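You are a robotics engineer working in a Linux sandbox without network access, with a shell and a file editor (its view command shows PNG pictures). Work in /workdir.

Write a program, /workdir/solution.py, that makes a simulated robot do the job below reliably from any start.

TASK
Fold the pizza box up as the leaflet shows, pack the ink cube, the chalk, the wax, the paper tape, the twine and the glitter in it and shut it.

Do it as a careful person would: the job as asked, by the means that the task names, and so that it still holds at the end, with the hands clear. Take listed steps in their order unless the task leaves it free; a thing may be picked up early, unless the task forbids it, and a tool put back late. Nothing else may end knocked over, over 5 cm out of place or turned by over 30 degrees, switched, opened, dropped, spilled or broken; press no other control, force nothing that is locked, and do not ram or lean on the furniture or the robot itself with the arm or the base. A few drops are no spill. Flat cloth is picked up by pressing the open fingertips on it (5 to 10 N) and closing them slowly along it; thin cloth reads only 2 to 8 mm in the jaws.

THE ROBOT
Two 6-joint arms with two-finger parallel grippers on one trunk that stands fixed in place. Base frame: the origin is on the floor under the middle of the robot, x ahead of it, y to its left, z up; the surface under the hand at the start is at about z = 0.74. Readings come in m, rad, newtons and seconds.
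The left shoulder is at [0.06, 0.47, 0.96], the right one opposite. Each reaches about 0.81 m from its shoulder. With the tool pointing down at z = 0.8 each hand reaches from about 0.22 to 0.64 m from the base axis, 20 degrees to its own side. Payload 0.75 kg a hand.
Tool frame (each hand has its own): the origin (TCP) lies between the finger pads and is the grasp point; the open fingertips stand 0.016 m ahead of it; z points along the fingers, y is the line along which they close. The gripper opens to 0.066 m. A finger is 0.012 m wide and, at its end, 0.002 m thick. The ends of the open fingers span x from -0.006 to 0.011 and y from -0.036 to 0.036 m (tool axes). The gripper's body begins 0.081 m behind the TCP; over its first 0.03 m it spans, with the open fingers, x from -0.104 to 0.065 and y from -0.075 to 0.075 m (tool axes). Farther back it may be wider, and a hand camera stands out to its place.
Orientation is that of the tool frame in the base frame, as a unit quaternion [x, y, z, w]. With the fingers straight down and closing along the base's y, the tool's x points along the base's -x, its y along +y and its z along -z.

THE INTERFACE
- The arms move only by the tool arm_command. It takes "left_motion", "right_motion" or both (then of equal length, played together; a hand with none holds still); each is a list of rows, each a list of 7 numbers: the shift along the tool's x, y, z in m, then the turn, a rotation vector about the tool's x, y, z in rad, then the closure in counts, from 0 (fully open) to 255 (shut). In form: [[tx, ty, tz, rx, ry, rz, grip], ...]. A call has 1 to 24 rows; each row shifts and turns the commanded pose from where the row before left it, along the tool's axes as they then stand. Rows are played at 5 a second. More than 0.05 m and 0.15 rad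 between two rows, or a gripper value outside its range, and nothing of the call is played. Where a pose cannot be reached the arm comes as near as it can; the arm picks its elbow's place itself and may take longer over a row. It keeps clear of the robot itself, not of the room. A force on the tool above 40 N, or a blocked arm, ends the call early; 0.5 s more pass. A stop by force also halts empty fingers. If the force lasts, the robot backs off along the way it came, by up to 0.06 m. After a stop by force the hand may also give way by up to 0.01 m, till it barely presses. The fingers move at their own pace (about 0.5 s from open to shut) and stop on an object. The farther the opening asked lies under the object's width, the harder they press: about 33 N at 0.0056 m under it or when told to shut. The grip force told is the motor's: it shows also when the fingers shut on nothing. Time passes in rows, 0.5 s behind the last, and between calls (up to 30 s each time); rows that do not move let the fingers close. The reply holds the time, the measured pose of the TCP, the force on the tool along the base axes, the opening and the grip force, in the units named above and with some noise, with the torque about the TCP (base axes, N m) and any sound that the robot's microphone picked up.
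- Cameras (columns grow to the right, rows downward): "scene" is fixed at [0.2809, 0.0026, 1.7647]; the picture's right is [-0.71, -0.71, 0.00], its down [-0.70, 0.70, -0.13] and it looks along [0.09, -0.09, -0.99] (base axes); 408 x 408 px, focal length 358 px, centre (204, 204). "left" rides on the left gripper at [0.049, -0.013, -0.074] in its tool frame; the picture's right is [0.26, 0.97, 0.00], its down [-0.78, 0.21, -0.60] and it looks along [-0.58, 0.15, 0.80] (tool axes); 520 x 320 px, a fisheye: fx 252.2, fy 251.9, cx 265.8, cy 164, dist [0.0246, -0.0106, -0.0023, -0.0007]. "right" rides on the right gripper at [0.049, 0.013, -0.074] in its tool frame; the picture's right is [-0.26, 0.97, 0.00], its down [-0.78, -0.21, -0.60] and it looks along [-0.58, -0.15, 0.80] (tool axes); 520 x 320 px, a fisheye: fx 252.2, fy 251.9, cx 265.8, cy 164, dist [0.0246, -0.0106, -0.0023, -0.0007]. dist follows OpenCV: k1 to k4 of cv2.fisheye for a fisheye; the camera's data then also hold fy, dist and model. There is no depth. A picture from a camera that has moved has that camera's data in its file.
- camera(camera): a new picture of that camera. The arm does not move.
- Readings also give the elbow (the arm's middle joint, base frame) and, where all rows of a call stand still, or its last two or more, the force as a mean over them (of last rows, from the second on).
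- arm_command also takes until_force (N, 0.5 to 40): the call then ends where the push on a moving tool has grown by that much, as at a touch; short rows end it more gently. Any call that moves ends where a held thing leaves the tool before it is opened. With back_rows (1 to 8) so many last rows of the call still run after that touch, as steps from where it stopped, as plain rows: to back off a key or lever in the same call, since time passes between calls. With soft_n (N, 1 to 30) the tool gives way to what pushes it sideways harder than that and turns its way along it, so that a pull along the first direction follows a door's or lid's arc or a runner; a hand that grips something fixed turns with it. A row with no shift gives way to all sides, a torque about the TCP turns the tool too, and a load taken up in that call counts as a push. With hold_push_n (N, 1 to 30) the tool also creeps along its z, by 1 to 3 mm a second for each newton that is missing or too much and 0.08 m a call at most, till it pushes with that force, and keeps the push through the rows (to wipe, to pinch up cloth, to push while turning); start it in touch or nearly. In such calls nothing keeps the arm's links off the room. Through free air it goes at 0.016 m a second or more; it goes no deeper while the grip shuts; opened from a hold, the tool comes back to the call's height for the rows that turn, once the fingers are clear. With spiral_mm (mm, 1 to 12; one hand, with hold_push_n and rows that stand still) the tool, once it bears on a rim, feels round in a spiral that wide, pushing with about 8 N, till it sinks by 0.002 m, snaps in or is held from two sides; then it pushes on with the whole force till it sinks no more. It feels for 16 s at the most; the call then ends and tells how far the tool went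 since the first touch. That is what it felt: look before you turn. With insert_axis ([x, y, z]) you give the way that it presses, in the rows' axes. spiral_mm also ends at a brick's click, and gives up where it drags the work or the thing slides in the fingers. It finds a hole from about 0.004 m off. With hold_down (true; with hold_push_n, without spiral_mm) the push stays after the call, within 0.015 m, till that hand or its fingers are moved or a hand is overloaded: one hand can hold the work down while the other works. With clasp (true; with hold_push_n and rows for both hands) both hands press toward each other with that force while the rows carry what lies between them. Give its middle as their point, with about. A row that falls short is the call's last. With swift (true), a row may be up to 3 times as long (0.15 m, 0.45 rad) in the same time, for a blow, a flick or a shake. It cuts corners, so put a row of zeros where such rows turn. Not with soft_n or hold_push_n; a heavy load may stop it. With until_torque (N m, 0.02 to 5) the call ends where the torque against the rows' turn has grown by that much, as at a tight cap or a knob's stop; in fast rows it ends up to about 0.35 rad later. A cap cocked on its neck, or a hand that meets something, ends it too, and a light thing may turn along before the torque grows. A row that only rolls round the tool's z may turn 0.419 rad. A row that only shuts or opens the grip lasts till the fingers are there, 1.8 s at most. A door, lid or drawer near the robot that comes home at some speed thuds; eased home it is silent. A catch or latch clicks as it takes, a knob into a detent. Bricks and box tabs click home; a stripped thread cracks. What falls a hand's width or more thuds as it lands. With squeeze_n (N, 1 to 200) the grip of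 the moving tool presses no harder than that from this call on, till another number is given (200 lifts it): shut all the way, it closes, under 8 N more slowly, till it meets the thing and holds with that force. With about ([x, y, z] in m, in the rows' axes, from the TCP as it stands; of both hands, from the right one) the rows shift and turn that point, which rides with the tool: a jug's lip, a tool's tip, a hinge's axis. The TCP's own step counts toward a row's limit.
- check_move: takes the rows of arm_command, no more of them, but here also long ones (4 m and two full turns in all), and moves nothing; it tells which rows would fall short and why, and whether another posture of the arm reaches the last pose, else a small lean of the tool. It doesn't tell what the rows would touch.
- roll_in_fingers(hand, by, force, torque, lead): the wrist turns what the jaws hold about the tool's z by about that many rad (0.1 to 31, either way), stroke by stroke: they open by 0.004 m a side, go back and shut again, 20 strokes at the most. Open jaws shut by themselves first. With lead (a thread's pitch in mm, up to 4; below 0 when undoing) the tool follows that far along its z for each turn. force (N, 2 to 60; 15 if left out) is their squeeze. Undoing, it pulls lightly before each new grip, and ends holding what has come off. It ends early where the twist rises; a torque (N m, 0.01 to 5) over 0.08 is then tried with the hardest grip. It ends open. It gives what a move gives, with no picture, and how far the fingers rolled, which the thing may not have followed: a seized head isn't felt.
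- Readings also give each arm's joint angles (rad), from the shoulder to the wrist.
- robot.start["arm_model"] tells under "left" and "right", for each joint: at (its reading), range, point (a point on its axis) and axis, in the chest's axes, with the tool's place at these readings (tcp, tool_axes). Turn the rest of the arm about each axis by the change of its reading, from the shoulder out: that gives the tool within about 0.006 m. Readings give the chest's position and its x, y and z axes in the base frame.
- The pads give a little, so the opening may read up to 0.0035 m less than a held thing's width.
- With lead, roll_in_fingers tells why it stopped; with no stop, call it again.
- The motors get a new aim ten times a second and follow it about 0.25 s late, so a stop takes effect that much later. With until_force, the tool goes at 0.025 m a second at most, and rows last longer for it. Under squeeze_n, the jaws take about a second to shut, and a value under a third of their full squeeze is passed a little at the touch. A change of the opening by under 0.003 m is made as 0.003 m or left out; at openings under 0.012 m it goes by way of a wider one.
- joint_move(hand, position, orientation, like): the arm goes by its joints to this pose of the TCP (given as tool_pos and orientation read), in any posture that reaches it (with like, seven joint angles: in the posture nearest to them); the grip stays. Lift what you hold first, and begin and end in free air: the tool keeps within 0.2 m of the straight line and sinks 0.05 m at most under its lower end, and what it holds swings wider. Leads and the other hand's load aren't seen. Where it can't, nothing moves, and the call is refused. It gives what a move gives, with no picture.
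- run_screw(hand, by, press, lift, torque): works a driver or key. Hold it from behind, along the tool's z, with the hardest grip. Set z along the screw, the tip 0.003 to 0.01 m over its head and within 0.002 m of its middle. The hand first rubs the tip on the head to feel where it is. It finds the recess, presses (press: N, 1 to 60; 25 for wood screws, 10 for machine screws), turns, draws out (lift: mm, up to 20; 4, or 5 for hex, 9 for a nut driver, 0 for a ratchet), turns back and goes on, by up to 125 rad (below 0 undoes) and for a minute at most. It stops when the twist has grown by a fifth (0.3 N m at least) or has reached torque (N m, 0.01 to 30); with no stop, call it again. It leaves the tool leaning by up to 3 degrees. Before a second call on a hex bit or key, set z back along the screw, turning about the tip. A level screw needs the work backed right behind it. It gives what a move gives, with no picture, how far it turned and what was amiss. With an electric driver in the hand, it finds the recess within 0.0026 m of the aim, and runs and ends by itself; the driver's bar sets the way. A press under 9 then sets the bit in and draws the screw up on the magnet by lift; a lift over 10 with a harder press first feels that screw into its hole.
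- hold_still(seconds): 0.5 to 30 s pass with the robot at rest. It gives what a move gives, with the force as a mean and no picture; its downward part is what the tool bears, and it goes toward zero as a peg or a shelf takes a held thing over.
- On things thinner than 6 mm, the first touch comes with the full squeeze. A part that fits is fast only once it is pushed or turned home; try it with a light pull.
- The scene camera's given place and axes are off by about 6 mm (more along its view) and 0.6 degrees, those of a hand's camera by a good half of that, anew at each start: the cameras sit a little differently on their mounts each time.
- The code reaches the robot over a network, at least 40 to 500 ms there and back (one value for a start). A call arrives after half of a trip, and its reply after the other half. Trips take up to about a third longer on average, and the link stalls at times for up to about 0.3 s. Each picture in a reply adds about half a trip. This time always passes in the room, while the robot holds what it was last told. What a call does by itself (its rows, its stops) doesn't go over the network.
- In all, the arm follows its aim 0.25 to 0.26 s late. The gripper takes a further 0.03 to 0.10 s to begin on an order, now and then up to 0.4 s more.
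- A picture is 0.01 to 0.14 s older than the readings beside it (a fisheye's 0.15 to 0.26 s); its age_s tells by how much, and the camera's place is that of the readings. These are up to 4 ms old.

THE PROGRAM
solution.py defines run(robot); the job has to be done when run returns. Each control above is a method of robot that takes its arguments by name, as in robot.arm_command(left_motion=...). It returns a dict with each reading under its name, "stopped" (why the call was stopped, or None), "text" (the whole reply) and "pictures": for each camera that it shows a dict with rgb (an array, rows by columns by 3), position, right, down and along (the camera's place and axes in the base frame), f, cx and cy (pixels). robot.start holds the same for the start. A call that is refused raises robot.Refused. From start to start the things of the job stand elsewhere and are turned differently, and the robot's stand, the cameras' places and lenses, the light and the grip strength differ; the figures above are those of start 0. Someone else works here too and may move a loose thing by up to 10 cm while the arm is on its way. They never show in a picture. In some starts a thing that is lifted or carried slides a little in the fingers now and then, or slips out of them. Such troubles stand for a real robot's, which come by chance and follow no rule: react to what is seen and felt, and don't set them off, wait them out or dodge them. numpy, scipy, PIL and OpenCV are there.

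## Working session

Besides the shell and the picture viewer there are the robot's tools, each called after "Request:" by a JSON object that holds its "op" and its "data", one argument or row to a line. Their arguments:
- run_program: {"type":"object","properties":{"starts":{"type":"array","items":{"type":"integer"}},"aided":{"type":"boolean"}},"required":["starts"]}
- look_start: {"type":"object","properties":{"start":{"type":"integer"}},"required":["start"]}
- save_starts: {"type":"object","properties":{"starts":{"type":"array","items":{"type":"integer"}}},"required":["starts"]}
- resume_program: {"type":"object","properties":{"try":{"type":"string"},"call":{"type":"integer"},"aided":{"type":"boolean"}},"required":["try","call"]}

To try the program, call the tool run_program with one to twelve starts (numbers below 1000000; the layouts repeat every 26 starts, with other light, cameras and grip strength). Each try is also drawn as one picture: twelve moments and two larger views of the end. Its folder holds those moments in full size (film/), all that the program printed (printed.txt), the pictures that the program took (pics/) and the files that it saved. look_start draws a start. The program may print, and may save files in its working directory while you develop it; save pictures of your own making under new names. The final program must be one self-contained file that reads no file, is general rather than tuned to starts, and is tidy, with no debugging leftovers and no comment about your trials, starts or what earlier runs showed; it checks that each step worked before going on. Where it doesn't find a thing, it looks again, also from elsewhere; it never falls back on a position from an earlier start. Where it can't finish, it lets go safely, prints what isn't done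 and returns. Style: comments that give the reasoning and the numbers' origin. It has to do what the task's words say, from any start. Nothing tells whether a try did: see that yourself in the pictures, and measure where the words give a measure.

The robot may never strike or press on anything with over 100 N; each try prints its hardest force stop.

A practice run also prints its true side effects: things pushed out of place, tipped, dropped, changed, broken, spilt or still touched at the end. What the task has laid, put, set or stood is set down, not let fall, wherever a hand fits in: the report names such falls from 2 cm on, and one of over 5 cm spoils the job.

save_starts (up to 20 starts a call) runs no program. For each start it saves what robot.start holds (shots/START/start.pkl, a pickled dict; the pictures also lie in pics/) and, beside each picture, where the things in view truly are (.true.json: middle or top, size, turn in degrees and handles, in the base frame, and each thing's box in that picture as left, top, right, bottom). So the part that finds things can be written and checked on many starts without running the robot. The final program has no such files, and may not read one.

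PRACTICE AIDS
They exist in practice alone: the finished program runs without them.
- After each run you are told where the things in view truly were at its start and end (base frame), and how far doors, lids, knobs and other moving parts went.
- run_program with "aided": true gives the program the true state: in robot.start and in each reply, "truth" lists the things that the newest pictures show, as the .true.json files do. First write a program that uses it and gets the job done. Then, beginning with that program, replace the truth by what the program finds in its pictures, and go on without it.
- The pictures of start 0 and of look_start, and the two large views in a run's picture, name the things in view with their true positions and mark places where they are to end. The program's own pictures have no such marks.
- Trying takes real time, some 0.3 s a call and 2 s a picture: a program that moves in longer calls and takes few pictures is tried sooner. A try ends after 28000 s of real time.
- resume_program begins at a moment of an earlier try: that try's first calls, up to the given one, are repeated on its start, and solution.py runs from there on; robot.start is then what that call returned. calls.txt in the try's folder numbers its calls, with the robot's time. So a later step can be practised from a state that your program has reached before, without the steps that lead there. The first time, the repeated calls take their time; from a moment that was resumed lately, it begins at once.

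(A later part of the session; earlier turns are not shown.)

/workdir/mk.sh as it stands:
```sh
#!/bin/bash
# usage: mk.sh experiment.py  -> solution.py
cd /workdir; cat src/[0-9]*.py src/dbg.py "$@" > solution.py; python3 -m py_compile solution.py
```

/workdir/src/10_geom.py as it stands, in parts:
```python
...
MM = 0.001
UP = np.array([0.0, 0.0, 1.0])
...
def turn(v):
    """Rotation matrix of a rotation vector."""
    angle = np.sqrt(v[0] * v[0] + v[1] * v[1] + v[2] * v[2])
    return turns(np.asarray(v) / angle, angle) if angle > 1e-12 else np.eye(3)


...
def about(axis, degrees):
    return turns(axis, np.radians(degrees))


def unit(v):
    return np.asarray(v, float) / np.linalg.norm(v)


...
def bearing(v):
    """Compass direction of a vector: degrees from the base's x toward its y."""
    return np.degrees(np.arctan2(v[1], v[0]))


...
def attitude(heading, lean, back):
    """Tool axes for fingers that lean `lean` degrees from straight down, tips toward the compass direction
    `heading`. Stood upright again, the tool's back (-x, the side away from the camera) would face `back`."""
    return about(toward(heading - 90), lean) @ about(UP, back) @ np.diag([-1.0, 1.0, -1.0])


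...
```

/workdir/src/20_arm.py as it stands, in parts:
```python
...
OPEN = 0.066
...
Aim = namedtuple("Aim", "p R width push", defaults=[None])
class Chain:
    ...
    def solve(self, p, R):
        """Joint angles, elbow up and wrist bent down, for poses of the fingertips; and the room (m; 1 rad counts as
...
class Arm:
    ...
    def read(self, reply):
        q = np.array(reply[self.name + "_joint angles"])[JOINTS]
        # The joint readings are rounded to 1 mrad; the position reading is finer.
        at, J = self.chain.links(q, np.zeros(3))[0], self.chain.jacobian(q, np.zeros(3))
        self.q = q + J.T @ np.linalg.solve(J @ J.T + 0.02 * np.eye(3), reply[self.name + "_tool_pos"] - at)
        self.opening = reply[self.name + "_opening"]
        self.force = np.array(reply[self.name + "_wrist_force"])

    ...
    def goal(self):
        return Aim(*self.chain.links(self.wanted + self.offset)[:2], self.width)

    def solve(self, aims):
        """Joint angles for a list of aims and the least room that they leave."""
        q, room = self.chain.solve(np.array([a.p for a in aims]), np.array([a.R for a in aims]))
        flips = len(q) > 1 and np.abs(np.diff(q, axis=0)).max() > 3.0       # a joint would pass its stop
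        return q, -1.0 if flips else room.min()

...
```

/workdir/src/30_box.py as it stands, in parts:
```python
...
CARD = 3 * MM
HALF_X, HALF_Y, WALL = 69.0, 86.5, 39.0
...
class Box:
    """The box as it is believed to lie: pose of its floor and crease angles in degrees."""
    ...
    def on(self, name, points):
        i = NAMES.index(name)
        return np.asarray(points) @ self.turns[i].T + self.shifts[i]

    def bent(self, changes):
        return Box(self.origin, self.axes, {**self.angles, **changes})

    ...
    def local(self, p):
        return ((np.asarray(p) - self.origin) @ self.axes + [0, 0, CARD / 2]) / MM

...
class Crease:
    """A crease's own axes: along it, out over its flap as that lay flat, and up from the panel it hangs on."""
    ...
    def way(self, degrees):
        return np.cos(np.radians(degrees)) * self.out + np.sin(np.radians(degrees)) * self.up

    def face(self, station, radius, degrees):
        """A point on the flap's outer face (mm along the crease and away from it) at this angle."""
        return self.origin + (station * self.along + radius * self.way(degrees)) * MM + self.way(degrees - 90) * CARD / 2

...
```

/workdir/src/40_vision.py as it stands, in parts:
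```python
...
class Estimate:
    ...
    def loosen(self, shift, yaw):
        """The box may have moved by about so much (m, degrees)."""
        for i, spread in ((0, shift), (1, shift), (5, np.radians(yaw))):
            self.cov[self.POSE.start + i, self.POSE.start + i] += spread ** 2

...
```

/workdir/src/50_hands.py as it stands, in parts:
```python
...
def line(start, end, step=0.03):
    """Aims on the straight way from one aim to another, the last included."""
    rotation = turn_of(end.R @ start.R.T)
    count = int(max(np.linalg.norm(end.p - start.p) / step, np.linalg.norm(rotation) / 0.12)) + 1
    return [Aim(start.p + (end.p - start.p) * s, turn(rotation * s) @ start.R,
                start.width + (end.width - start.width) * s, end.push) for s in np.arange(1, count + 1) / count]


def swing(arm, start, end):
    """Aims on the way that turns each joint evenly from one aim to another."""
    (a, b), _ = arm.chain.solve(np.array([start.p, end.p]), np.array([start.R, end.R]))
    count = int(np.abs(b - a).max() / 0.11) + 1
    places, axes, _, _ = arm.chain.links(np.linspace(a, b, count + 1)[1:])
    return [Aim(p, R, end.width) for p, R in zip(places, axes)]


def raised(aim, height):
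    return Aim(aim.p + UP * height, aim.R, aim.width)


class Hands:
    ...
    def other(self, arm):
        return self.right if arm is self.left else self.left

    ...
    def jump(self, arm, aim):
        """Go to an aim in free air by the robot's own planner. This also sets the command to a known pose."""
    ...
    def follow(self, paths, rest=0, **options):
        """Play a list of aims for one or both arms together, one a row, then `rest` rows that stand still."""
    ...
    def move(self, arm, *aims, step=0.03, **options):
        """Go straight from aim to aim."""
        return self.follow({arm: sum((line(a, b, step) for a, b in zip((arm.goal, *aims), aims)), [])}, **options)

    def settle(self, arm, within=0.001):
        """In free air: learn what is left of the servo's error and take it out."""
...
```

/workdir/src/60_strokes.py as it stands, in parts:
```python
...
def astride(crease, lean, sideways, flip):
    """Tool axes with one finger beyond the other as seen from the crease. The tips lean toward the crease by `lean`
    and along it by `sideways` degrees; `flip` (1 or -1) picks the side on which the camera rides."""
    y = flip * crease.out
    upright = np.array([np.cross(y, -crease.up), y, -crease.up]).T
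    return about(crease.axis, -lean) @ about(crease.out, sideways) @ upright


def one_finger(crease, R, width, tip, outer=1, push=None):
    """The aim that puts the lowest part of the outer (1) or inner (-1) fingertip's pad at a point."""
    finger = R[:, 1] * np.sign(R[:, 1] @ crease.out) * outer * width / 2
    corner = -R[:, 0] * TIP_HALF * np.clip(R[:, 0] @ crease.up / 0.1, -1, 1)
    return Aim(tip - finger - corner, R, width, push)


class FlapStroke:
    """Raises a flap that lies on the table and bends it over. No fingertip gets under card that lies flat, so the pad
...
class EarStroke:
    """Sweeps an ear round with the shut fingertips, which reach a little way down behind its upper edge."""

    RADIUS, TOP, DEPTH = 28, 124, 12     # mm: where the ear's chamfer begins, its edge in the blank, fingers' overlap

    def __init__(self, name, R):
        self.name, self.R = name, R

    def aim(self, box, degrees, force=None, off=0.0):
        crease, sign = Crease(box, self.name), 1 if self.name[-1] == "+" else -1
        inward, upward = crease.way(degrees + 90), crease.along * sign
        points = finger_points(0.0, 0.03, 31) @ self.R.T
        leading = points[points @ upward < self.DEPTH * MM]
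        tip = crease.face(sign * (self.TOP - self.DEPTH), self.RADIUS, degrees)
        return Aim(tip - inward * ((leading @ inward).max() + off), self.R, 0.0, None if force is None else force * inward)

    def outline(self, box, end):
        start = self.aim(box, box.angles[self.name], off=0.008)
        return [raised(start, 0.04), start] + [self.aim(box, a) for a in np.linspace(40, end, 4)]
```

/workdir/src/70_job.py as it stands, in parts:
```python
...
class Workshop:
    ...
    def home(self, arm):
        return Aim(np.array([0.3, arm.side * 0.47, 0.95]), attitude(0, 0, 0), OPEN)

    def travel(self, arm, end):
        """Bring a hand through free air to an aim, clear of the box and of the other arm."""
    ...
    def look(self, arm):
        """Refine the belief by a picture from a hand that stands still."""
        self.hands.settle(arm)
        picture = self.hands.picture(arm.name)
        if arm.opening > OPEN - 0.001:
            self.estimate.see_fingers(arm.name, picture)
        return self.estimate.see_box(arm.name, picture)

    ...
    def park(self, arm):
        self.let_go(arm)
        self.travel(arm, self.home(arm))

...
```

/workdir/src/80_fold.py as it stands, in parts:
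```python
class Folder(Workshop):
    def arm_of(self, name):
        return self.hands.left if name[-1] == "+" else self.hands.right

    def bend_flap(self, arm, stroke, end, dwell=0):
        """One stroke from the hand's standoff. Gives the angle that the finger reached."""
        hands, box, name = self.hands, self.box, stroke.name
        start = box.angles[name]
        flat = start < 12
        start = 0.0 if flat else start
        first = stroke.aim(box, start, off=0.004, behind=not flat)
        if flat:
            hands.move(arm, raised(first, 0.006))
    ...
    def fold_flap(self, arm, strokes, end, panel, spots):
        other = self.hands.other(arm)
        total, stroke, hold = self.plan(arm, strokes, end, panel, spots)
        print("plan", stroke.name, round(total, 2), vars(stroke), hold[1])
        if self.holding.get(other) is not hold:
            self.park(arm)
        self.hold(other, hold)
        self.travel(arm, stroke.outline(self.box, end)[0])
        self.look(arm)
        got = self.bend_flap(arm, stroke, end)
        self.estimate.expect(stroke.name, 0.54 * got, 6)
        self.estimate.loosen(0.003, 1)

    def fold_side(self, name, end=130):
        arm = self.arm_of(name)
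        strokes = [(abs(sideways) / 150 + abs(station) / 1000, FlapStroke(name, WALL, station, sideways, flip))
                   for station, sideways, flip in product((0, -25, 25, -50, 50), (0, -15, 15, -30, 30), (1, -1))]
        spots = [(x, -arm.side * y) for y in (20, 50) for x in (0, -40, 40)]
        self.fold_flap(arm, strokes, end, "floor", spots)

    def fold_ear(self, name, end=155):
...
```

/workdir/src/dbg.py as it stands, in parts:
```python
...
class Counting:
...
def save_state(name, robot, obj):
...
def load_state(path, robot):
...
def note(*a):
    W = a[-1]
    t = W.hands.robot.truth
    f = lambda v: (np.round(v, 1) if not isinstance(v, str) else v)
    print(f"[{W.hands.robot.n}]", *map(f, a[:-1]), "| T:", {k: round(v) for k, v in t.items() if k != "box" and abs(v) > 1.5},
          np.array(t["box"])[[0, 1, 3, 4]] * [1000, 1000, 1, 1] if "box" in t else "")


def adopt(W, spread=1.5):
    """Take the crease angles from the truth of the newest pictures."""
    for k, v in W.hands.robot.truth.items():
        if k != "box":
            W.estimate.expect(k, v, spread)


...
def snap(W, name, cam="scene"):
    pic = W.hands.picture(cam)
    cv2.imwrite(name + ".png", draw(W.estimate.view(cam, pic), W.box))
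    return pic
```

Request:
{"op": "resume_program", "data": {
  "try": "021_start0",
  "call": 97,
  "aided": true
}}

```text
start 0: the program ran to its end; ended at 278 s after 45 calls; force stops 0; side effects: kit box is still touched; picture: runs/022_start0/film.png
truly, at the start (base frame, m): pizza box middle [0.36, -0.014, 0.741], turned -94.0 degrees; ink cube middle [0.562, 0.249, 0.757], turned 103.0 degrees; pizza box inside top [0.361, -0.014, 0.743], turned -94.0 degrees; chalk middle [0.491, 0.226, 0.757], turned 108.0 degrees; wax middle [0.42, 0.203, 0.757], turned 113.0 degrees; paper tape middle [0.436, -0.245, 0.757], turned 116.0 degrees; twine middle [0.372, -0.283, 0.757], turned 121.0 degrees; glitter middle [0.307, -0.321, 0.757], turned 126.0 degrees; pizza box right side middle [0.353, -0.12, 0.741], turned to 0.0 degrees (shut 90.0, open 0.0); pizza box right back ear middle [0.441, -0.125, 0.741], turned to 0.0 degrees (shut 90.0, open 0.0); second narrow board middle [0.372, -0.283, 0.744], turned 121.0 degrees; pizza box right front ear middle [0.263, -0.114, 0.741], turned to 0.0 degrees (shut 90.0, open 0.0); pizza box right lid wing middle [0.528, -0.121, 0.741], turned to 0.0 degrees (shut 90.0, open 0.0); pizza box back wall middle [0.448, -0.02, 0.741], turned to -0.0 degrees (shut 90.0, open 0.0); pizza box left side middle [0.366, 0.092, 0.741], turned to 0.0 degrees (shut 90.0, open 0.0); pizza box left front ear middle [0.277, 0.097, 0.741], turned to 0.0 degrees (shut 90.0, open 0.0)
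truly, at the end (base frame, m): pizza box middle [0.363, -0.013, 0.741], turned -95.0 degrees; ink cube middle [0.562, 0.249, 0.757], turned 103.0 degrees; pizza box inside top [0.365, -0.014, 0.743], turned -95.0 degrees; chalk middle [0.491, 0.226, 0.757], turned 108.0 degrees; wax middle [0.42, 0.203, 0.757], turned 113.0 degrees; paper tape middle [0.436, -0.245, 0.757], turned 116.0 degrees; twine middle [0.372, -0.283, 0.757], turned 121.0 degrees; glitter middle [0.307, -0.321, 0.757], turned 126.0 degrees; pizza box left side middle [0.372, 0.081, 0.759], turned to 63.6 degrees (shut 90.0, open 0.0); pizza box left back ear middle [0.459, 0.073, 0.759], turned to 0.1 degrees (shut 90.0, open 0.0); pizza box back wall middle [0.451, -0.022, 0.741], turned to 0.3 degrees (shut 90.0, open 0.0); pizza box right side middle [0.355, -0.098, 0.761], turned to 94.1 degrees (shut 90.0, open 0.0); pizza box right front ear middle [0.27, -0.107, 0.762], turned to -41.7 degrees (shut 90.0, open 0.0); pizza box front wall middle [0.274, -0.005, 0.742], turned to 0.0 degrees (shut 90.0, open 0.0); pizza box right back ear middle [0.436, -0.12, 0.762], turned to -41.7 degrees (shut 90.0, open 0.0); pizza box left front ear middle [0.282, 0.09, 0.759], turned to -0.0 degrees (shut 90.0, open 0.0)
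truly, parts that move: pizza box right side turns from 90 (shut) to 0 (open) degrees: 0 at the start, 0 to 160.3 on the way, 94.1 at the end; pizza box right back ear turns from 90 (shut) to 0 (open) degrees: 0 at the start, -77.6 to 0.2 on the way, -41.7 at the end; pizza box right front ear turns from 90 (shut) to 0 (open) degrees: 0 at the start, -77.7 to 0 on the way, -41.7 at the end; pizza box right lid wing turns from 90 (shut) to 0 (open) degrees: 0 at the start, 0 to 0 on the way, 0 at the end; pizza box back wall turns from 90 (shut) to 0 (open) degrees: -0 at the start, -0 to 0.4 on the way, 0.3 at the end; pizza box left side turns from 90 (shut) to 0 (open) degrees: 0 at the start, 0 to 125.2 on the way, 63.6 at the end; pizza box left front ear turns from 90 (shut) to 0 (open) degrees: 0 at the start, 0 to 0 on the way, -0 at the end; pizza box front wall turns from 90 (shut) to 0 (open) degrees: -0 at the start, -0 to -0 on the way, 0 at the end
===== 130 0
[100] flap side- asked 111.5 got 120.8 | T: {'side-': 116, 'side+': 64} [363. -14.  -5.   0.]
[101] flap side- asked 120.7 got 124.3 | T: {'side-': 120, 'side+': 64} [363. -14.  -5.   0.]
[102] flap side- asked 126.4 got 133.0 | T: {'side-': 129, 'side+': 64} [363. -14.  -5.   0.]
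[104] rest | T: {'side+': 64, 'side-': 70} [363. -14.  -5.   0.]
===== 130 3
[107] flap side- asked 110.1 got 118.8 | T: {'side-': 115, 'side+': 64} [363. -14.  -5.   0.]
[108] flap side- asked 121.3 got 127.2 | T: {'side-': 123, 'side+': 64} [363. -14.  -5.   0.]
[111] rest | T: {'side+': 64, 'side-': 71} [363. -14.  -5.   0.]
===== 130 10
[114] flap side- asked 111.2 got 118.5 | T: {'side-': 115, 'side+': 64} [363. -14.  -5.   0.]
[115] flap side- asked 122.7 got 128.1 | T: {'side-': 124, 'side+': 64} [363. -14.  -5.   0.]
[118] rest | T: {'side+': 64, 'side-': 72} [363. -14.  -5.   0.]
===== 138 3
[121] flap side- asked 122.3 got 129.4 | T: {'side-': 125, 'side+': 64} [363. -14.  -5.   0.]
[122] flap side- asked 130.9 got 137.4 | T: {'side-': 133, 'side+': 64} [363. -14.  -5.   0.]
[125] rest | T: {'side+': 64, 'side-': 78} [363. -14.  -5.   0.]
===== 148 3
[128] flap side- asked 128.3 got 135.8 | T: {'side-': 132, 'side+': 64} [363. -14.  -5.   0.]
[129] flap side- asked 140.5 got 143.8 | T: {'side-': 139, 'side+': 64, 'front ear-': -7} [363. -14.  -5.   0.]
[130] flap side- asked 144.8 got 147.1 | T: {'side-': 142, 'side+': 64, 'front ear-': -17} [363. -14.  -5.   0.]
[133] rest | T: {'side+': 64, 'side-': 85, 'front ear-': -8, 'back ear-': -8} [363. -14.  -5.   0.]
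===== 160 3
[136] flap side- asked 144.7 got 146.4 | T: {'side-': 142, 'side+': 64, 'front ear-': -15} [363. -14.  -5.   0.]
[137] flap side- asked 158.3 got 152.1 | T: {'side-': 147, 'side+': 64, 'front ear-': -28} [363. -14.  -5.   0.]
[138] flap side- asked 166.2 got 163.1 | T: {'side-': 160, 'side+': 64, 'front ear-': -73, 'back ear-': -73} [363. -13.  -5.   0.]
[141] rest | T: {'side+': 64, 'side-': 94, 'front ear-': -42, 'back ear-': -42} [363. -13.  -5.   0.]
[142] rest | T: {'side+': 64, 'side-': 94, 'front ear-': -42, 'back ear-': -42} [363. -13.  -5.   0.]
```

```bash
cd /workdir && python3 - <<'E'
s=open('/workdir/src/60_strokes.py').read()
s=s.replace("RADIUS, TOP, DEPTH = 28, 124, 12     # mm: where the ear's chamfer begins, its edge in the blank, fingers' overlap",
 "RADIUS, TOP, DEPTH = 38, 119, 12     # mm: from the ear's crease, its chamfered edge there, the fingers' overlap")
s+='''

class FrontStroke:
    """Raises the front wall by the far edge of the inner wall, then slides down behind it and pushes it upright."""

    name = "front"
    GRIP = 6.0

    def __init__(self, station, sideways, flip):
        self.station, self.sideways, self.flip = station, sideways, flip
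        self.wall = FlapStroke("front", WALL, station, sideways, flip)

    def lifting(self, box, degrees, force=None, off=0.0):
        """The hand while it lifts the edge. The three creases give in proportion to their distance from it."""
        crease = Crease(box, "front")
        curled = box.bent({"front": degrees, "top": 0.52 * degrees, "inner": 0.44 * degrees})
        length = 155 if 31 < abs(self.station) < 65 else 152
        edge = curled.on("inner", np.array([-length * MM, self.station * MM, -CARD / 2]))
        tip = edge - np.interp(degrees, [15, 35], [0, 0.008]) * crease.way(90 - FlapStroke.LEAN) + off * crease.out
        R = astride(crease, FlapStroke.LEAN, self.sideways, self.flip)
        return one_finger(crease, R, OPEN, tip, push=None if force is None else -force * crease.out)

    def outline(self, box, end):
        start = self.lifting(box, 0, off=0.004)
        return [raised(start, 0.04), start, self.lifting(box, 36), self.wall.aim(box, 60), self.wall.aim(box, end)]


class RollStroke:
    """Rolls the wall top and the inner wall over. One fingertip bends them while the other comes down outside the
    front wall, so that in the end the doubled wall stands between the pads."""

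    name = "front"
    RADIUS = 26         # mm from the inner wall's crease; it is 37 mm long

    def __init__(self, station, sideways, flip):
        self.station, self.sideways, self.flip = station, sideways, flip

    def aim(self, box, wall, bend, slack=0.0, off=0.0):
        """The hand with the front wall at `wall` degrees and the inner wall bent by `bend` against it."""
        crease = Crease(box, "front")
        inner = Crease(box.bent({"front": wall, "top": bend / 2}), "inner")
        tip = inner.face(self.station, self.RADIUS, bend / 2) + off * inner.way(bend / 2 - 90)
        width = max(0.0, (tip - crease.origin) @ crease.way(wall + 90) + CARD / 2 + slack)
        R = astride(crease, min(90 - wall, 20), self.sideways, self.flip)
        return one_finger(crease, R, width, tip, outer=-1)

    def outline(self, box, end):
        start = self.aim(box, box.angles["front"], box.angles["top"] + box.angles["inner"], off=0.01)
        return [raised(start, 0.04), start, self.aim(box, 72, 60), self.aim(box, 75, 110), self.aim(box, 90, 180)]
'''
open('/workdir/src/60_strokes.py','w').write(s)
s=open('/workdir/src/80_fold.py').read()
s=s.replace("def bend_flap(self, arm, stroke, end, dwell=0):","def bend_flap(self, arm, stroke, end, dwell=2):").replace("def fold_side(self, name, end=130):","def fold_side(self, name, end=144):")
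s=s.replace("0.54 * got, 6","0.57 * got, 6")
s+='''
    def slide(self, arm, side, shift, yaw):
        """Take the box by a side wall and slide it over the table."""
        hands = self.hands
        self.park(hands.other(arm))

        def grip(box, width, station=0, sideways=0, flip=1):
            crease, angle = Crease(box, side), box.angles[side]
            R = astride(crease, 90 - angle, sideways, flip)
            return Aim(crease.origin + (station * crease.along + 24 * crease.way(angle)) * MM, R, width)

        self.travel(arm, raised(grip(self.box, OPEN), 0.05))
        self.look(arm)
        box = self.box
        hands.move(arm, grip(box, 0.03), step=0.015)
        hands.settle(arm)
        hands.follow({arm: [grip(box, 0.0)]}, rest=4, squeeze_n=15)
        poses = [Box(box.origin + shift * s, about(UP, yaw * s) @ box.axes, box.angles) for s in np.linspace(0, 1, 12)]
        hands.follow({arm: [grip(b, 0.0) for b in poses]})
        hands.follow({arm: [grip(poses[-1], 0.03)]}, rest=2, squeeze_n=200)
        hands.move(arm, raised(grip(poses[-1], OPEN), 0.05))
        self.estimate.mean[self.estimate.POSE] += [*shift, 0, 0, np.radians(yaw)]
        self.estimate.loosen(0.004, 2)
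        self.look(arm)
'''
open('/workdir/src/80_fold.py','w').write(s)
E
cat > ex/f1.py <<'E'
def run(robot):
    robot = Counting(robot)
    W = load_state("/workdir/runs/021_start0/cal.pkl", robot); H = W.hands
    for m in "+-":
        W.fold_side("side" + m)
        arm = W.arm_of(m)
        snap(W, "side" + m, arm.name); note("rest", W); adopt(W)
    save_state("sides", robot, W)
    for m in "-+":
        for e in ("front ear", "back ear"):
            W.fold_ear(e + m)
            snap(W, e[0] + "ear" + m, W.arm_of(m).name); note("rest", W); adopt(W)
    W.slide(H.left, "side+", np.array([0.03, 0, 0]), 0)
    note("slid", W.box.origin * 1000, W.box.yaw, W)
    for arm in (H.left, H.right): W.park(arm)
    snap(W, "ears"); note("end", W)
    save_state("ears", robot, W)
E
./mk.sh ex/f1.py
```

```text
(no output)
```

Request:
{"op": "resume_program", "data": {
  "try": "021_start0",
  "call": 44,
  "aided": true
}}

```text
start 0: the program crashed; ended at 210 s after 66 calls; force stops 1, the hardest at 54 N; side effects: kit box is still touched; picture: runs/023_start0/film.png
truly, at the start (base frame, m): pizza box middle [0.36, -0.014, 0.741], turned -94.0 degrees; ink cube middle [0.562, 0.249, 0.757], turned 103.0 degrees; pizza box inside top [0.361, -0.014, 0.743], turned -94.0 degrees; chalk middle [0.491, 0.226, 0.757], turned 108.0 degrees; wax middle [0.42, 0.203, 0.757], turned 113.0 degrees; paper tape middle [0.436, -0.245, 0.757], turned 116.0 degrees; twine middle [0.372, -0.283, 0.757], turned 121.0 degrees; glitter middle [0.307, -0.321, 0.757], turned 126.0 degrees; pizza box right side middle [0.353, -0.12, 0.741], turned to 0.0 degrees (shut 90.0, open 0.0); pizza box right back ear middle [0.441, -0.125, 0.741], turned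 to 0.0 degrees (shut 90.0, open 0.0); second narrow board middle [0.372, -0.283, 0.744], turned 121.0 degrees; pizza box right front ear middle [0.263, -0.114, 0.741], turned to 0.0 degrees (shut 90.0, open 0.0); pizza box right lid wing middle [0.528, -0.121, 0.741], turned to 0.0 degrees (shut 90.0, open 0.0); pizza box back wall middle [0.448, -0.02, 0.741], turned to -0.0 degrees (shut 90.0, open 0.0); pizza box left side middle [0.366, 0.092, 0.741], turned to 0.0 degrees (shut 90.0, open 0.0); pizza box left front ear middle [0.277, 0.097, 0.741], turned to 0.0 degrees (shut 90.0, open 0.0)
truly, at the end (base frame, m): pizza box middle [0.365, -0.017, 0.741], turned -93.0 degrees; ink cube middle [0.562, 0.249, 0.757], turned 103.0 degrees; pizza box inside top [0.367, -0.017, 0.743], turned -93.0 degrees; chalk middle [0.491, 0.226, 0.757], turned 108.0 degrees; wax middle [0.42, 0.203, 0.757], turned 113.0 degrees; paper tape middle [0.436, -0.245, 0.757], turned 116.0 degrees; twine middle [0.372, -0.283, 0.757], turned 121.0 degrees; glitter middle [0.307, -0.321, 0.757], turned 126.0 degrees; pizza box right front ear middle [0.269, -0.117, 0.742], turned to -0.0 degrees (shut 90.0, open 0.0); pizza box left side middle [0.371, 0.089, 0.742], turned to 0.1 degrees (shut 90.0, open 0.0); pizza box front wall middle [0.276, -0.012, 0.742], turned to 0.1 degrees (shut 90.0, open 0.0); pizza box back wall middle [0.454, -0.022, 0.741], turned to 0.0 degrees (shut 90.0, open 0.0); pizza box right side middle [0.359, -0.123, 0.741], turned to 0.0 degrees (shut 90.0, open 0.0); pizza box wall top middle [0.253, -0.01, 0.742], turned to -0.0 degrees (shut 90.0, open 0.0); pizza box inner wall middle [0.231, -0.009, 0.742], turned to -0.0 degrees (shut 90.0, open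 0.0); pizza box left front ear middle [0.282, 0.094, 0.742], turned to 0.1 degrees (shut 90.0, open 0.0)
truly, parts that move: pizza box right side turns from 90 (shut) to 0 (open) degrees: 0 at the start, 0 to 0.1 on the way, 0 at the end; pizza box right back ear turns from 90 (shut) to 0 (open) degrees: 0 at the start, 0 to 0.1 on the way, 0 at the end; pizza box right front ear turns from 90 (shut) to 0 (open) degrees: 0 at the start, -0.2 to 0.1 on the way, -0 at the end; pizza box right lid wing turns from 90 (shut) to 0 (open) degrees: 0 at the start, 0 to 0 on the way, 0 at the end; pizza box back wall turns from 90 (shut) to 0 (open) degrees: -0 at the start, -0 to 0.1 on the way, 0 at the end; pizza box left side turns from 90 (shut) to 0 (open) degrees: 0 at the start, 0 to 0.1 on the way, 0.1 at the end; pizza box left front ear turns from 90 (shut) to 0 (open) degrees: 0 at the start, 0 to 0.1 on the way, 0.1 at the end; pizza box front wall turns from 90 (shut) to 0 (open) degrees: -0 at the start, -0 to 0.1 on the way, 0.1 at the end
plan side+ 0.42 {'name': 'side+', 'length': 39.0, 'station': 25, 'sideways': 0, 'flip': 1} (-40, -50)
[64] flap side+ asked 125.0 got 140.2 | T: {} [362. -16.  -5.   0.]
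[65] flap side+ asked 128.8 got 145.0 | T: {} [362. -16.  -5.   0.]
[69] rest | T: {} [362. -16.  -5.   0.]
plan side- 0.38 {'name': 'side-', 'length': 39.0, 'station': 25, 'sideways': 0, 'flip': 1} (-40, 50)
[91] flap side- asked 125.0 got 135.0 | T: {} [364. -16.  -4.   0.]
[92] flap side- asked 134.0 got 144.2 | T: {} [364. -16.  -4.   0.]
[96] rest | T: {} [364. -16.  -4.   0.]
checkpoint sides call 96
plan front ear- 6.56 29.999999999999993 (0, 20)
   !! call 110 arm_command stopped: stopped in row 3 (right hand): the force on the tool passed its limit at 54 N (the readings are from after the stop); the commanded pose is now the measured one
Traceback (most recent call last):
  File "solution.py", line 1268, in run
    W.fold_ear(e + m)
    ~~~~~~~~~~^^^^^^^
  File "solution.py", line 1113, in fold_ear
    hands.move(arm, stroke.aim(box, start, off=0.008), step=0.015)
    ~~~~~~~~~~^^^^^^^^^^^^^^^^^^^^^^^^^^^^^^^^^^^^^^^^^^^^^^^^^^^^
  File "solution.py", line 783, in move
    return self.follow({arm: sum((line(a, b, step) for a, b in zip((arm.goal, *aims), aims)), [])}, **options)
           ~~~~~~~~~~~^^^^^^^^^^^^^^^^^^^^^^^^^^^^^^^^^^^^^^^^^^^^^^^^^^^^^^^^^^^^^^^^^^^^^^^^^^^^^^^^^^^^^^^^
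  File "solution.py", line 778, in follow
    raise Failed(f"the move was stopped: {reply['stopped'] or 'out of reach'}")
devsol.Failed: the move was stopped: stopped in row 3 (right hand): the force on the tool passed its limit at 54 N (the readings are from after the stop); the commanded pose is now the measured one
```

```bash
cd /workdir && cat > ex/f3.py <<'E'
def run(robot):
    robot = Counting(robot)
    W = load_state("/workdir/runs/021_start0/cal.pkl", robot); H = W.hands
    follow = H.follow
    def logged(paths, **k):
        r = follow(paths, **k)
        for arm in paths:
            c = Crease(W.box, "side+")
            f = lambda a: W.box.local(a.p - one_finger(c, a.R, a.width, np.zeros(3)).p)
            print(robot.n, arm.name, "goal", f(arm.goal), "now", f(arm.now), "F", arm.force, "box z", round(W.box.origin[2] * 1000, 1), robot.truth.get("side+"), "w", arm.opening, "off", arm.offset * 1000)
        return r
    H.follow = logged
    W.fold_side("side+")
E
./mk.sh ex/f3.py
```

```text
(no output)
```

Request:
{"op": "resume_program", "data": {
  "try": "021_start0",
  "call": 44,
  "aided": true
}}

```text
start 0: the program ran to its end; ended at 127 s after 25 calls; force stops 0; side effects: kit box is still touched; picture: runs/024_start0/film.png
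truly, at the start (base frame, m): pizza box middle [0.36, -0.014, 0.741], turned -94.0 degrees; ink cube middle [0.562, 0.249, 0.757], turned 103.0 degrees; pizza box inside top [0.361, -0.014, 0.743], turned -94.0 degrees; chalk middle [0.491, 0.226, 0.757], turned 108.0 degrees; wax middle [0.42, 0.203, 0.757], turned 113.0 degrees; paper tape middle [0.436, -0.245, 0.757], turned 116.0 degrees; twine middle [0.372, -0.283, 0.757], turned 121.0 degrees; glitter middle [0.307, -0.321, 0.757], turned 126.0 degrees; pizza box right side middle [0.353, -0.12, 0.741], turned to 0.0 degrees (shut 90.0, open 0.0); pizza box right back ear middle [0.441, -0.125, 0.741], turned to 0.0 degrees (shut 90.0, open 0.0); second narrow board middle [0.372, -0.283, 0.744], turned 121.0 degrees; pizza box right front ear middle [0.263, -0.114, 0.741], turned to 0.0 degrees (shut 90.0, open 0.0); pizza box right lid wing middle [0.528, -0.121, 0.741], turned to 0.0 degrees (shut 90.0, open 0.0); pizza box back wall middle [0.448, -0.02, 0.741], turned to -0.0 degrees (shut 90.0, open 0.0); pizza box left side middle [0.366, 0.092, 0.741], turned to 0.0 degrees (shut 90.0, open 0.0); pizza box left front ear middle [0.277, 0.097, 0.741], turned to 0.0 degrees (shut 90.0, open 0.0)
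truly, at the end (base frame, m): pizza box middle [0.362, -0.017, 0.741], turned -95.0 degrees; ink cube middle [0.562, 0.249, 0.757], turned 103.0 degrees; pizza box inside top [0.363, -0.017, 0.743], turned -95.0 degrees; chalk middle [0.491, 0.226, 0.757], turned 108.0 degrees; wax middle [0.42, 0.203, 0.757], turned 113.0 degrees; paper tape middle [0.436, -0.245, 0.757], turned 116.0 degrees; twine middle [0.372, -0.283, 0.757], turned 121.0 degrees; glitter middle [0.307, -0.321, 0.757], turned 126.0 degrees; pizza box right side middle [0.352, -0.122, 0.741], turned to 0.1 degrees (shut 90.0, open 0.0); pizza box right front ear middle [0.262, -0.114, 0.742], turned to 0.1 degrees (shut 90.0, open 0.0); pizza box front wall middle [0.273, -0.009, 0.742], turned to 0.1 degrees (shut 90.0, open 0.0); pizza box left side middle [0.371, 0.089, 0.741], turned to -0.0 degrees (shut 90.0, open 0.0); pizza box wall top middle [0.25, -0.006, 0.742], turned to -0.0 degrees (shut 90.0, open 0.0); pizza box left back ear middle [0.459, 0.081, 0.742], turned to 0.0 degrees (shut 90.0, open 0.0); pizza box inner wall middle [0.228, -0.004, 0.742], turned to -0.0 degrees (shut 90.0, open 0.0); pizza box back wall middle [0.45, -0.025, 0.741], turned to 0.0 degrees (shut 90.0, open 0.0)
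truly, parts that move: pizza box right side turns from 90 (shut) to 0 (open) degrees: 0 at the start, 0 to 0.1 on the way, 0.1 at the end; pizza box right back ear turns from 90 (shut) to 0 (open) degrees: 0 at the start, 0 to 0 on the way, 0 at the end; pizza box right front ear turns from 90 (shut) to 0 (open) degrees: 0 at the start, 0 to 0.1 on the way, 0.1 at the end; pizza box right lid wing turns from 90 (shut) to 0 (open) degrees: 0 at the start, 0 to 0 on the way, 0 at the end; pizza box back wall turns from 90 (shut) to 0 (open) degrees: -0 at the start, -0 to 0.1 on the way, 0 at the end; pizza box left side turns from 90 (shut) to 0 (open) degrees: 0 at the start, 0 to 0 on the way, -0 at the end; pizza box left front ear turns from 90 (shut) to 0 (open) degrees: 0 at the start, 0 to 0 on the way, 0 at the end; pizza box front wall turns from 90 (shut) to 0 (open) degrees: -0 at the start, -0 to 0.1 on the way, 0.1 at the end
.   31.3 -46.1]
49 right goal [-45.3 -89.6  49.1] now [-44.9 -88.9  50. ] F [ 5.9  5.3 -9.1] box z 742.1 None w 0.0 off [ -0.1  -1.5  -1.3  -3.   31.3 -46.1]
51 right goal [-39.8 -50.    4.4] now [-39.6 -49.5   2.6] F [ 1.   4.5 22.1] box z 742.3 0.0 w 0.0 off [  1.2  -0.9  -0.8  -5.2  32.6 -41.1]
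52 left goal [ 25.  129.5  40. ] now [ 23.6 127.4  39.3] F [-6.3  7.3  3. ] box z 742.3 0.0 w 0.066 off [ -9.2  -6.2  -2.2  34.3  24.3 -25.6]
53 left goal [ 25.  129.6  40. ] now [ 24.6 131.   39.6] F [  9.3 -11.5  -5.6] box z 742.3 0.0 w 0.066 off [ -9.2  -6.2  -2.2  34.3  24.3 -25.6]
54 left goal [ 25.  129.6  40. ] now [ 25.  129.7  41.1] F [-0.8  1.4 -4. ] box z 742.3 0.0 w 0.066 off [ -9.2  -6.2  -2.2  34.3  24.3 -25.6]
55 left goal [ 25.  129.6  40. ] now [ 25.6 130.6  39.5] F [ 1.4 -1.9  3.7] box z 742.3 0.0 w 0.066 off [ -9.2  -6.2  -2.2  34.3  24.3 -25.6]
57 left goal [ 25.  129.5   6. ] now [ 24.3 130.    6.1] F [-1.8  2.3  3.3] box z 742.3 0.0 w 0.066 off [ -8.8  -5.2  -2.   33.2  24.9 -24.6]
58 left goal [ 25.  129.6   6. ] now [ 25.8 128.3   4.9] F [ 2.3 -2.2  2.8] box z 742.3 0.0 w 0.066 off [ -8.8  -5.2  -2.   33.2  24.9 -24.6]
59 left goal [ 25.  129.6   6. ] now [ 25.6 131.2   6.3] F [ 7.1 -8.1 -7.1] box z 742.3 0.0 w 0.066 off [ -8.8  -5.2  -2.   33.2  24.9 -24.6]
60 left goal [ 24.9 129.7   6. ] now [ 24.9 128.6   6.9] F [ 7.  -8.6 -5.7] box z 742.3 0.0 w 0.066 off [ -8.8  -5.2  -2.   33.2  24.9 -24.6]
61 left goal [ 25.  129.5   3. ] now [ 26.  128.1   4.7] F [-7.6  6.8  3.6] box z 742.3 0.0 w 0.066 off [ -8.8  -5.2  -2.   33.2  24.9 -24.6]
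62 left goal [ 25.  129.5   1. ] now [ 27.1 128.5   3.4] F [-3.1  1.7  4.1] box z 742.3 0.0 w 0.066 off [ -8.8  -5.2  -2.   33.2  24.9 -24.6]
63 left goal [ 25.  129.5  -0. ] now [ 26.5 128.9   1.4] F [-7.4  8.5  3.2] box z 742.3 0.0 w 0.066 off [ -8.8  -5.2  -2.   33.2  24.9 -24.6]
64 left goal [ 25.  129.5  -1. ] now [ 26.4 128.7   0.7] F [ 6.9 -5.9  8.6] box z 742.3 0.0 w 0.066 off [ -8.8  -5.2  -2.   33.2  24.9 -24.6]
66 left goal [25.  70.  27.8] now [18.7 58.4 26.1] F [-8.4 12.7  2.7] box z 742.3 -0.0 w 0.066 off [ -8.8  -5.2  -2.   33.2  24.9 -24.6]
[66] flap side+ asked 125.0 got 141.1 | T: {} [362. -17.  -5.   0.]
68 left goal [ 25.  103.2  28.4] now [ 26.  101.1  28.7] F [ 10.9 -12.6  -4.9] box z 742.3 -0.0 w 0.066 off [ -8.8  -5.2  -2.   33.2  24.9 -24.6]
69 left goal [ 25.  106.2  68.4] now [ 26.6 105.7  69.8] F [ 0.1 -2.2 -7.7] box z 742.3 -0.0 w 0.066 off [ -8.8  -5.2  -2.   33.2  24.9 -24.6]
```

```bash
cd /workdir && cat > ex/s1.py <<'E'
def run(robot):
    robot = Counting(robot)
    W = Folder(robot); H = W.hands
    rng = np.random.default_rng(1)
    for arm in (H.left, H.right): H.jump(arm, W.home(arm))
    log = []
    def rec():
        log.append([(a.command.copy(), a.q.copy(), a.wanted.copy(), a.lead.copy(), a.force.copy()) for a in (H.left, H.right)])
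    for i in range(14):
        paths = {}
        for arm in (H.left, H.right):
            while True:
                p = np.array([rng.uniform(0.28, 0.52), arm.side * rng.uniform(0.13, 0.3), rng.uniform(0.83, 0.86)])
                h = bearing(p - arm.chain.shoulder)
                aim = Aim(p, attitude(h + rng.uniform(-40, 40), rng.uniform(0, 35), h + rng.uniform(-40, 40)), OPEN)
                if arm.solve([aim])[1] > 0.03: break
            paths[arm] = swing(arm, arm.goal, aim)
        H.follow(paths); rec()
        for k in range(4):
            size = (0.02, 0.008, 0.003, 0.01)[k]
            H.follow({arm: line(arm.goal, Aim(arm.goal.p + unit(rng.normal(size=3)) * size, turn(rng.normal(size=3) * size * 2) @ arm.goal.R, OPEN), 0.004) for arm in paths}); rec()
    pickle.dump(log, open("log.pkl", "wb"))
E
./mk.sh ex/s1.py
```

```text
(no output)
```

Request:
{"op": "run_program", "data": {
  "starts": [0,3,8],
  "aided": true
}}

```text
start 0: the program ran to its end; ended at 114 s after 72 calls; force stops 0; side effects: none; picture: runs/025_start0/film.png
truly, at the start (base frame, m): pizza box middle [0.36, -0.014, 0.741], turned -94.0 degrees; ink cube middle [0.562, 0.249, 0.757], turned 103.0 degrees; pizza box inside top [0.361, -0.014, 0.743], turned -94.0 degrees; chalk middle [0.491, 0.226, 0.757], turned 108.0 degrees; wax middle [0.42, 0.203, 0.757], turned 113.0 degrees; paper tape middle [0.436, -0.245, 0.757], turned 116.0 degrees; twine middle [0.372, -0.283, 0.757], turned 121.0 degrees; glitter middle [0.307, -0.321, 0.757], turned 126.0 degrees; pizza box right side middle [0.353, -0.12, 0.741], turned to 0.0 degrees (shut 90.0, open 0.0); pizza box right back ear middle [0.441, -0.125, 0.741], turned to 0.0 degrees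 (shut 90.0, open 0.0); second narrow board middle [0.372, -0.283, 0.744], turned 121.0 degrees; pizza box right front ear middle [0.263, -0.114, 0.741], turned to 0.0 degrees (shut 90.0, open 0.0); pizza box right lid wing middle [0.528, -0.121, 0.741], turned to 0.0 degrees (shut 90.0, open 0.0); pizza box back wall middle [0.448, -0.02, 0.741], turned to -0.0 degrees (shut 90.0, open 0.0); pizza box left side middle [0.366, 0.092, 0.741], turned to 0.0 degrees (shut 90.0, open 0.0); pizza box left front ear middle [0.277, 0.097, 0.741], turned to 0.0 degrees (shut 90.0, open 0.0)
truly, at the end (base frame, m): pizza box middle [0.36, -0.014, 0.741], turned -94.0 degrees; ink cube middle [0.562, 0.249, 0.757], turned 103.0 degrees; pizza box inside top [0.361, -0.014, 0.743], turned -94.0 degrees; chalk middle [0.491, 0.226, 0.757], turned 108.0 degrees; wax middle [0.42, 0.203, 0.757], turned 113.0 degrees; paper tape middle [0.436, -0.245, 0.757], turned 116.0 degrees; twine middle [0.372, -0.283, 0.757], turned 121.0 degrees; glitter middle [0.307, -0.321, 0.757], turned 126.0 degrees; pizza box right back ear middle [0.441, -0.125, 0.741], turned to 0.0 degrees (shut 90.0, open 0.0); first narrow board middle [0.491, 0.226, 0.744], turned 108.0 degrees; pizza box right side middle [0.353, -0.12, 0.741], turned to 0.0 degrees (shut 90.0, open 0.0); pizza box right lid wing middle [0.528, -0.121, 0.741], turned to 0.0 degrees (shut 90.0, open 0.0); pizza box back wall middle [0.448, -0.02, 0.741], turned to -0.0 degrees (shut 90.0, open 0.0); second narrow board middle [0.372, -0.283, 0.744], turned 121.0 degrees; pizza box left back ear middle [0.454, 0.086, 0.741], turned to 0.0 degrees (shut 90.0, open 0.0); pizza box lid middle [0.532, -0.025, 0.741], turned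 to 0.0 degrees (shut 90.0, open 0.0)
truly, parts that move: pizza box right side turns from 90 (shut) to 0 (open) degrees: 0 at the start, 0 to 0 on the way, 0 at the end; pizza box right back ear turns from 90 (shut) to 0 (open) degrees: 0 at the start, 0 to 0 on the way, 0 at the end; pizza box right front ear turns from 90 (shut) to 0 (open) degrees: 0 at the start, 0 to 0 on the way, 0 at the end; pizza box right lid wing turns from 90 (shut) to 0 (open) degrees: 0 at the start, 0 to 0 on the way, 0 at the end; pizza box back wall turns from 90 (shut) to 0 (open) degrees: -0 at the start, -0 to -0 on the way, -0 at the end; pizza box left side turns from 90 (shut) to 0 (open) degrees: 0 at the start, 0 to 0 on the way, 0 at the end; pizza box left front ear turns from 90 (shut) to 0 (open) degrees: 0 at the start, 0 to 0 on the way, 0 at the end; pizza box front wall turns from 90 (shut) to 0 (open) degrees: -0 at the start, -0 to -0 on the way, -0 at the end

start 3: the program ran to its end; ended at 111 s after 72 calls; force stops 0; side effects: none; picture: runs/025_start3/film.png
truly, at the start (base frame, m): pizza box middle [0.345, -0.082, 0.741], turned -96.0 degrees; ink cube middle [0.398, 0.275, 0.757], turned -148.0 degrees; pizza box inside top [0.347, -0.082, 0.743], turned -96.0 degrees; chalk middle [0.444, 0.215, 0.757], turned -143.0 degrees; wax middle [0.49, 0.155, 0.757], turned -138.0 degrees; paper tape middle [0.49, -0.285, 0.757], turned 105.0 degrees; twine middle [0.42, -0.311, 0.757], turned 110.0 degrees; glitter middle [0.349, -0.337, 0.757], turned 115.0 degrees; second narrow board middle [0.42, -0.311, 0.744], turned 110.0 degrees; pizza box right lid wing middle [0.509, -0.195, 0.741], turned to 0.0 degrees (shut 90.0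, open 0.0); pizza box right back ear middle [0.422, -0.196, 0.741], turned to 0.0 degrees (shut 90.0, open 0.0); pizza box right side middle [0.334, -0.187, 0.741], turned to 0.0 degrees (shut 90.0, open 0.0); pizza box left front ear middle [0.266, 0.033, 0.741], turned to 0.0 degrees (shut 90.0, open 0.0); pizza box lid middle [0.516, -0.099, 0.741], turned to 0.0 degrees (shut 90.0, open 0.0); pizza box back wall middle [0.433, -0.091, 0.741], turned to -0.0 degrees (shut 90.0, open 0.0); pizza box left side middle [0.356, 0.024, 0.741], turned to 0.0 degrees (shut 90.0, open 0.0)
truly, at the end (base frame, m): pizza box middle [0.345, -0.082, 0.741], turned -96.0 degrees; ink cube middle [0.398, 0.275, 0.757], turned -148.0 degrees; pizza box inside top [0.347, -0.082, 0.743], turned -96.0 degrees; chalk middle [0.444, 0.215, 0.757], turned -143.0 degrees; wax middle [0.49, 0.155, 0.757], turned -138.0 degrees; paper tape middle [0.49, -0.285, 0.757], turned 105.0 degrees; twine middle [0.42, -0.311, 0.757], turned 110.0 degrees; glitter middle [0.349, -0.337, 0.757], turned 115.0 degrees; pizza box right back ear middle [0.422, -0.196, 0.741], turned to 0.0 degrees (shut 90.0, open 0.0); pizza box back wall middle [0.433, -0.091, 0.741], turned to -0.0 degrees (shut 90.0, open 0.0); first narrow board middle [0.444, 0.215, 0.744], turned -143.0 degrees; pizza box right lid wing middle [0.509, -0.195, 0.741], turned to 0.0 degrees (shut 90.0, open 0.0); pizza box lid middle [0.516, -0.099, 0.741], turned to 0.0 degrees (shut 90.0, open 0.0); pizza box right side middle [0.334, -0.187, 0.741], turned to 0.0 degrees (shut 90.0, open 0.0); second narrow board middle [0.42, -0.311, 0.744], turned 110.0 degrees; pizza box lid flap middle [0.595, -0.107, 0.741], turned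 to 0.0 degrees (shut 90.0, open 0.0)
truly, parts that move: pizza box right lid wing turns from 90 (shut) to 0 (open) degrees: 0 at the start, 0 to 0 on the way, 0 at the end; pizza box right back ear turns from 90 (shut) to 0 (open) degrees: 0 at the start, 0 to 0 on the way, 0 at the end; pizza box right side turns from 90 (shut) to 0 (open) degrees: 0 at the start, 0 to 0 on the way, 0 at the end; pizza box left front ear turns from 90 (shut) to 0 (open) degrees: 0 at the start, 0 to 0 on the way, 0 at the end; pizza box lid turns from 90 (shut) to 0 (open) degrees: 0 at the start, 0 to 0 on the way, 0 at the end; pizza box back wall turns from 90 (shut) to 0 (open) degrees: -0 at the start, -0 to -0 on the way, -0 at the end; pizza box left side turns from 90 (shut) to 0 (open) degrees: 0 at the start, 0 to 0 on the way, 0 at the end; pizza box lid flap turns from 90 (shut) to 0 (open) degrees: 0 at the start, 0 to 0 on the way, 0 at the end

start 8: the program ran to its end; ended at 134 s after 72 calls; force stops 0; side effects: none; picture: runs/025_start8/film.png
truly, at the start (base frame, m): pizza box middle [0.327, 0.049, 0.741], turned -99.0 degrees; ink cube middle [0.526, 0.234, 0.757], turned 52.0 degrees; pizza box inside top [0.328, 0.049, 0.743], turned -99.0 degrees; chalk middle [0.464, 0.275, 0.757], turned 57.0 degrees; wax middle [0.401, 0.317, 0.757], turned 62.0 degrees; paper tape middle [0.52, -0.164, 0.757], turned 129.0 degrees; twine middle [0.466, -0.216, 0.757], turned 134.0 degrees; glitter middle [0.412, -0.268, 0.757], turned 139.0 degrees; pizza box right side middle [0.311, -0.056, 0.741], turned to 0.0 degrees (shut 90.0, open 0.0); pizza box right back ear middle [0.398, -0.069, 0.741], turned to 0.0 degrees (shut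 90.0, open 0.0); pizza box right front ear middle [0.222, -0.043, 0.741], turned to 0.0 degrees (shut 90.0, open 0.0); pizza box left front ear middle [0.253, 0.167, 0.741], turned to 0.0 degrees (shut 90.0, open 0.0); pizza box right lid wing middle [0.485, -0.073, 0.741], turned to 0.0 degrees (shut 90.0, open 0.0); pizza box back wall middle [0.414, 0.036, 0.741], turned to -0.0 degrees (shut 90.0, open 0.0); pizza box front wall middle [0.239, 0.062, 0.741], turned to -0.0 degrees (shut 90.0, open 0.0); second narrow board middle [0.466, -0.216, 0.744], turned 134.0 degrees
truly, at the end (base frame, m): pizza box middle [0.327, 0.049, 0.741], turned -99.0 degrees; ink cube middle [0.526, 0.234, 0.757], turned 52.0 degrees; pizza box inside top [0.328, 0.049, 0.743], turned -99.0 degrees; chalk middle [0.464, 0.275, 0.757], turned 57.0 degrees; wax middle [0.401, 0.317, 0.757], turned 62.0 degrees; paper tape middle [0.52, -0.164, 0.757], turned 129.0 degrees; twine middle [0.466, -0.216, 0.757], turned 134.0 degrees; glitter middle [0.412, -0.268, 0.757], turned 139.0 degrees; second narrow board middle [0.466, -0.216, 0.744], turned 134.0 degrees; pizza box right back ear middle [0.398, -0.069, 0.741], turned to 0.0 degrees (shut 90.0, open 0.0); pizza box right lid wing middle [0.485, -0.073, 0.741], turned to 0.0 degrees (shut 90.0, open 0.0); first narrow board middle [0.464, 0.275, 0.744], turned 57.0 degrees; pizza box left back ear middle [0.429, 0.14, 0.741], turned to 0.0 degrees (shut 90.0, open 0.0); pizza box left lid wing middle [0.514, 0.118, 0.741], turned to 0.0 degrees (shut 90.0, open 0.0); pizza box right side middle [0.311, -0.056, 0.741], turned to 0.0 degrees (shut 90.0, open 0.0); pizza box left side middle [0.342, 0.154, 0.741], turned to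 0.0 degrees (shut 90.0, open 0.0)
truly, parts that move: pizza box right side turns from 90 (shut) to 0 (open) degrees: 0 at the start, 0 to 0 on the way, 0 at the end; pizza box right back ear turns from 90 (shut) to 0 (open) degrees: 0 at the start, 0 to 0 on the way, 0 at the end; pizza box right front ear turns from 90 (shut) to 0 (open) degrees: 0 at the start, 0 to 0 on the way, 0 at the end; pizza box left front ear turns from 90 (shut) to 0 (open) degrees: 0 at the start, 0 to 0 on the way, 0 at the end; pizza box right lid wing turns from 90 (shut) to 0 (open) degrees: 0 at the start, 0 to 0 on the way, 0 at the end; pizza box back wall turns from 90 (shut) to 0 (open) degrees: -0 at the start, -0 to -0 on the way, -0 at the end; pizza box front wall turns from 90 (shut) to 0 (open) degrees: -0 at the start, -0 to -0 on the way, -0 at the end; pizza box left side turns from 90 (shut) to 0 (open) degrees: 0 at the start, 0 to 0 on the way, 0 at the end
```

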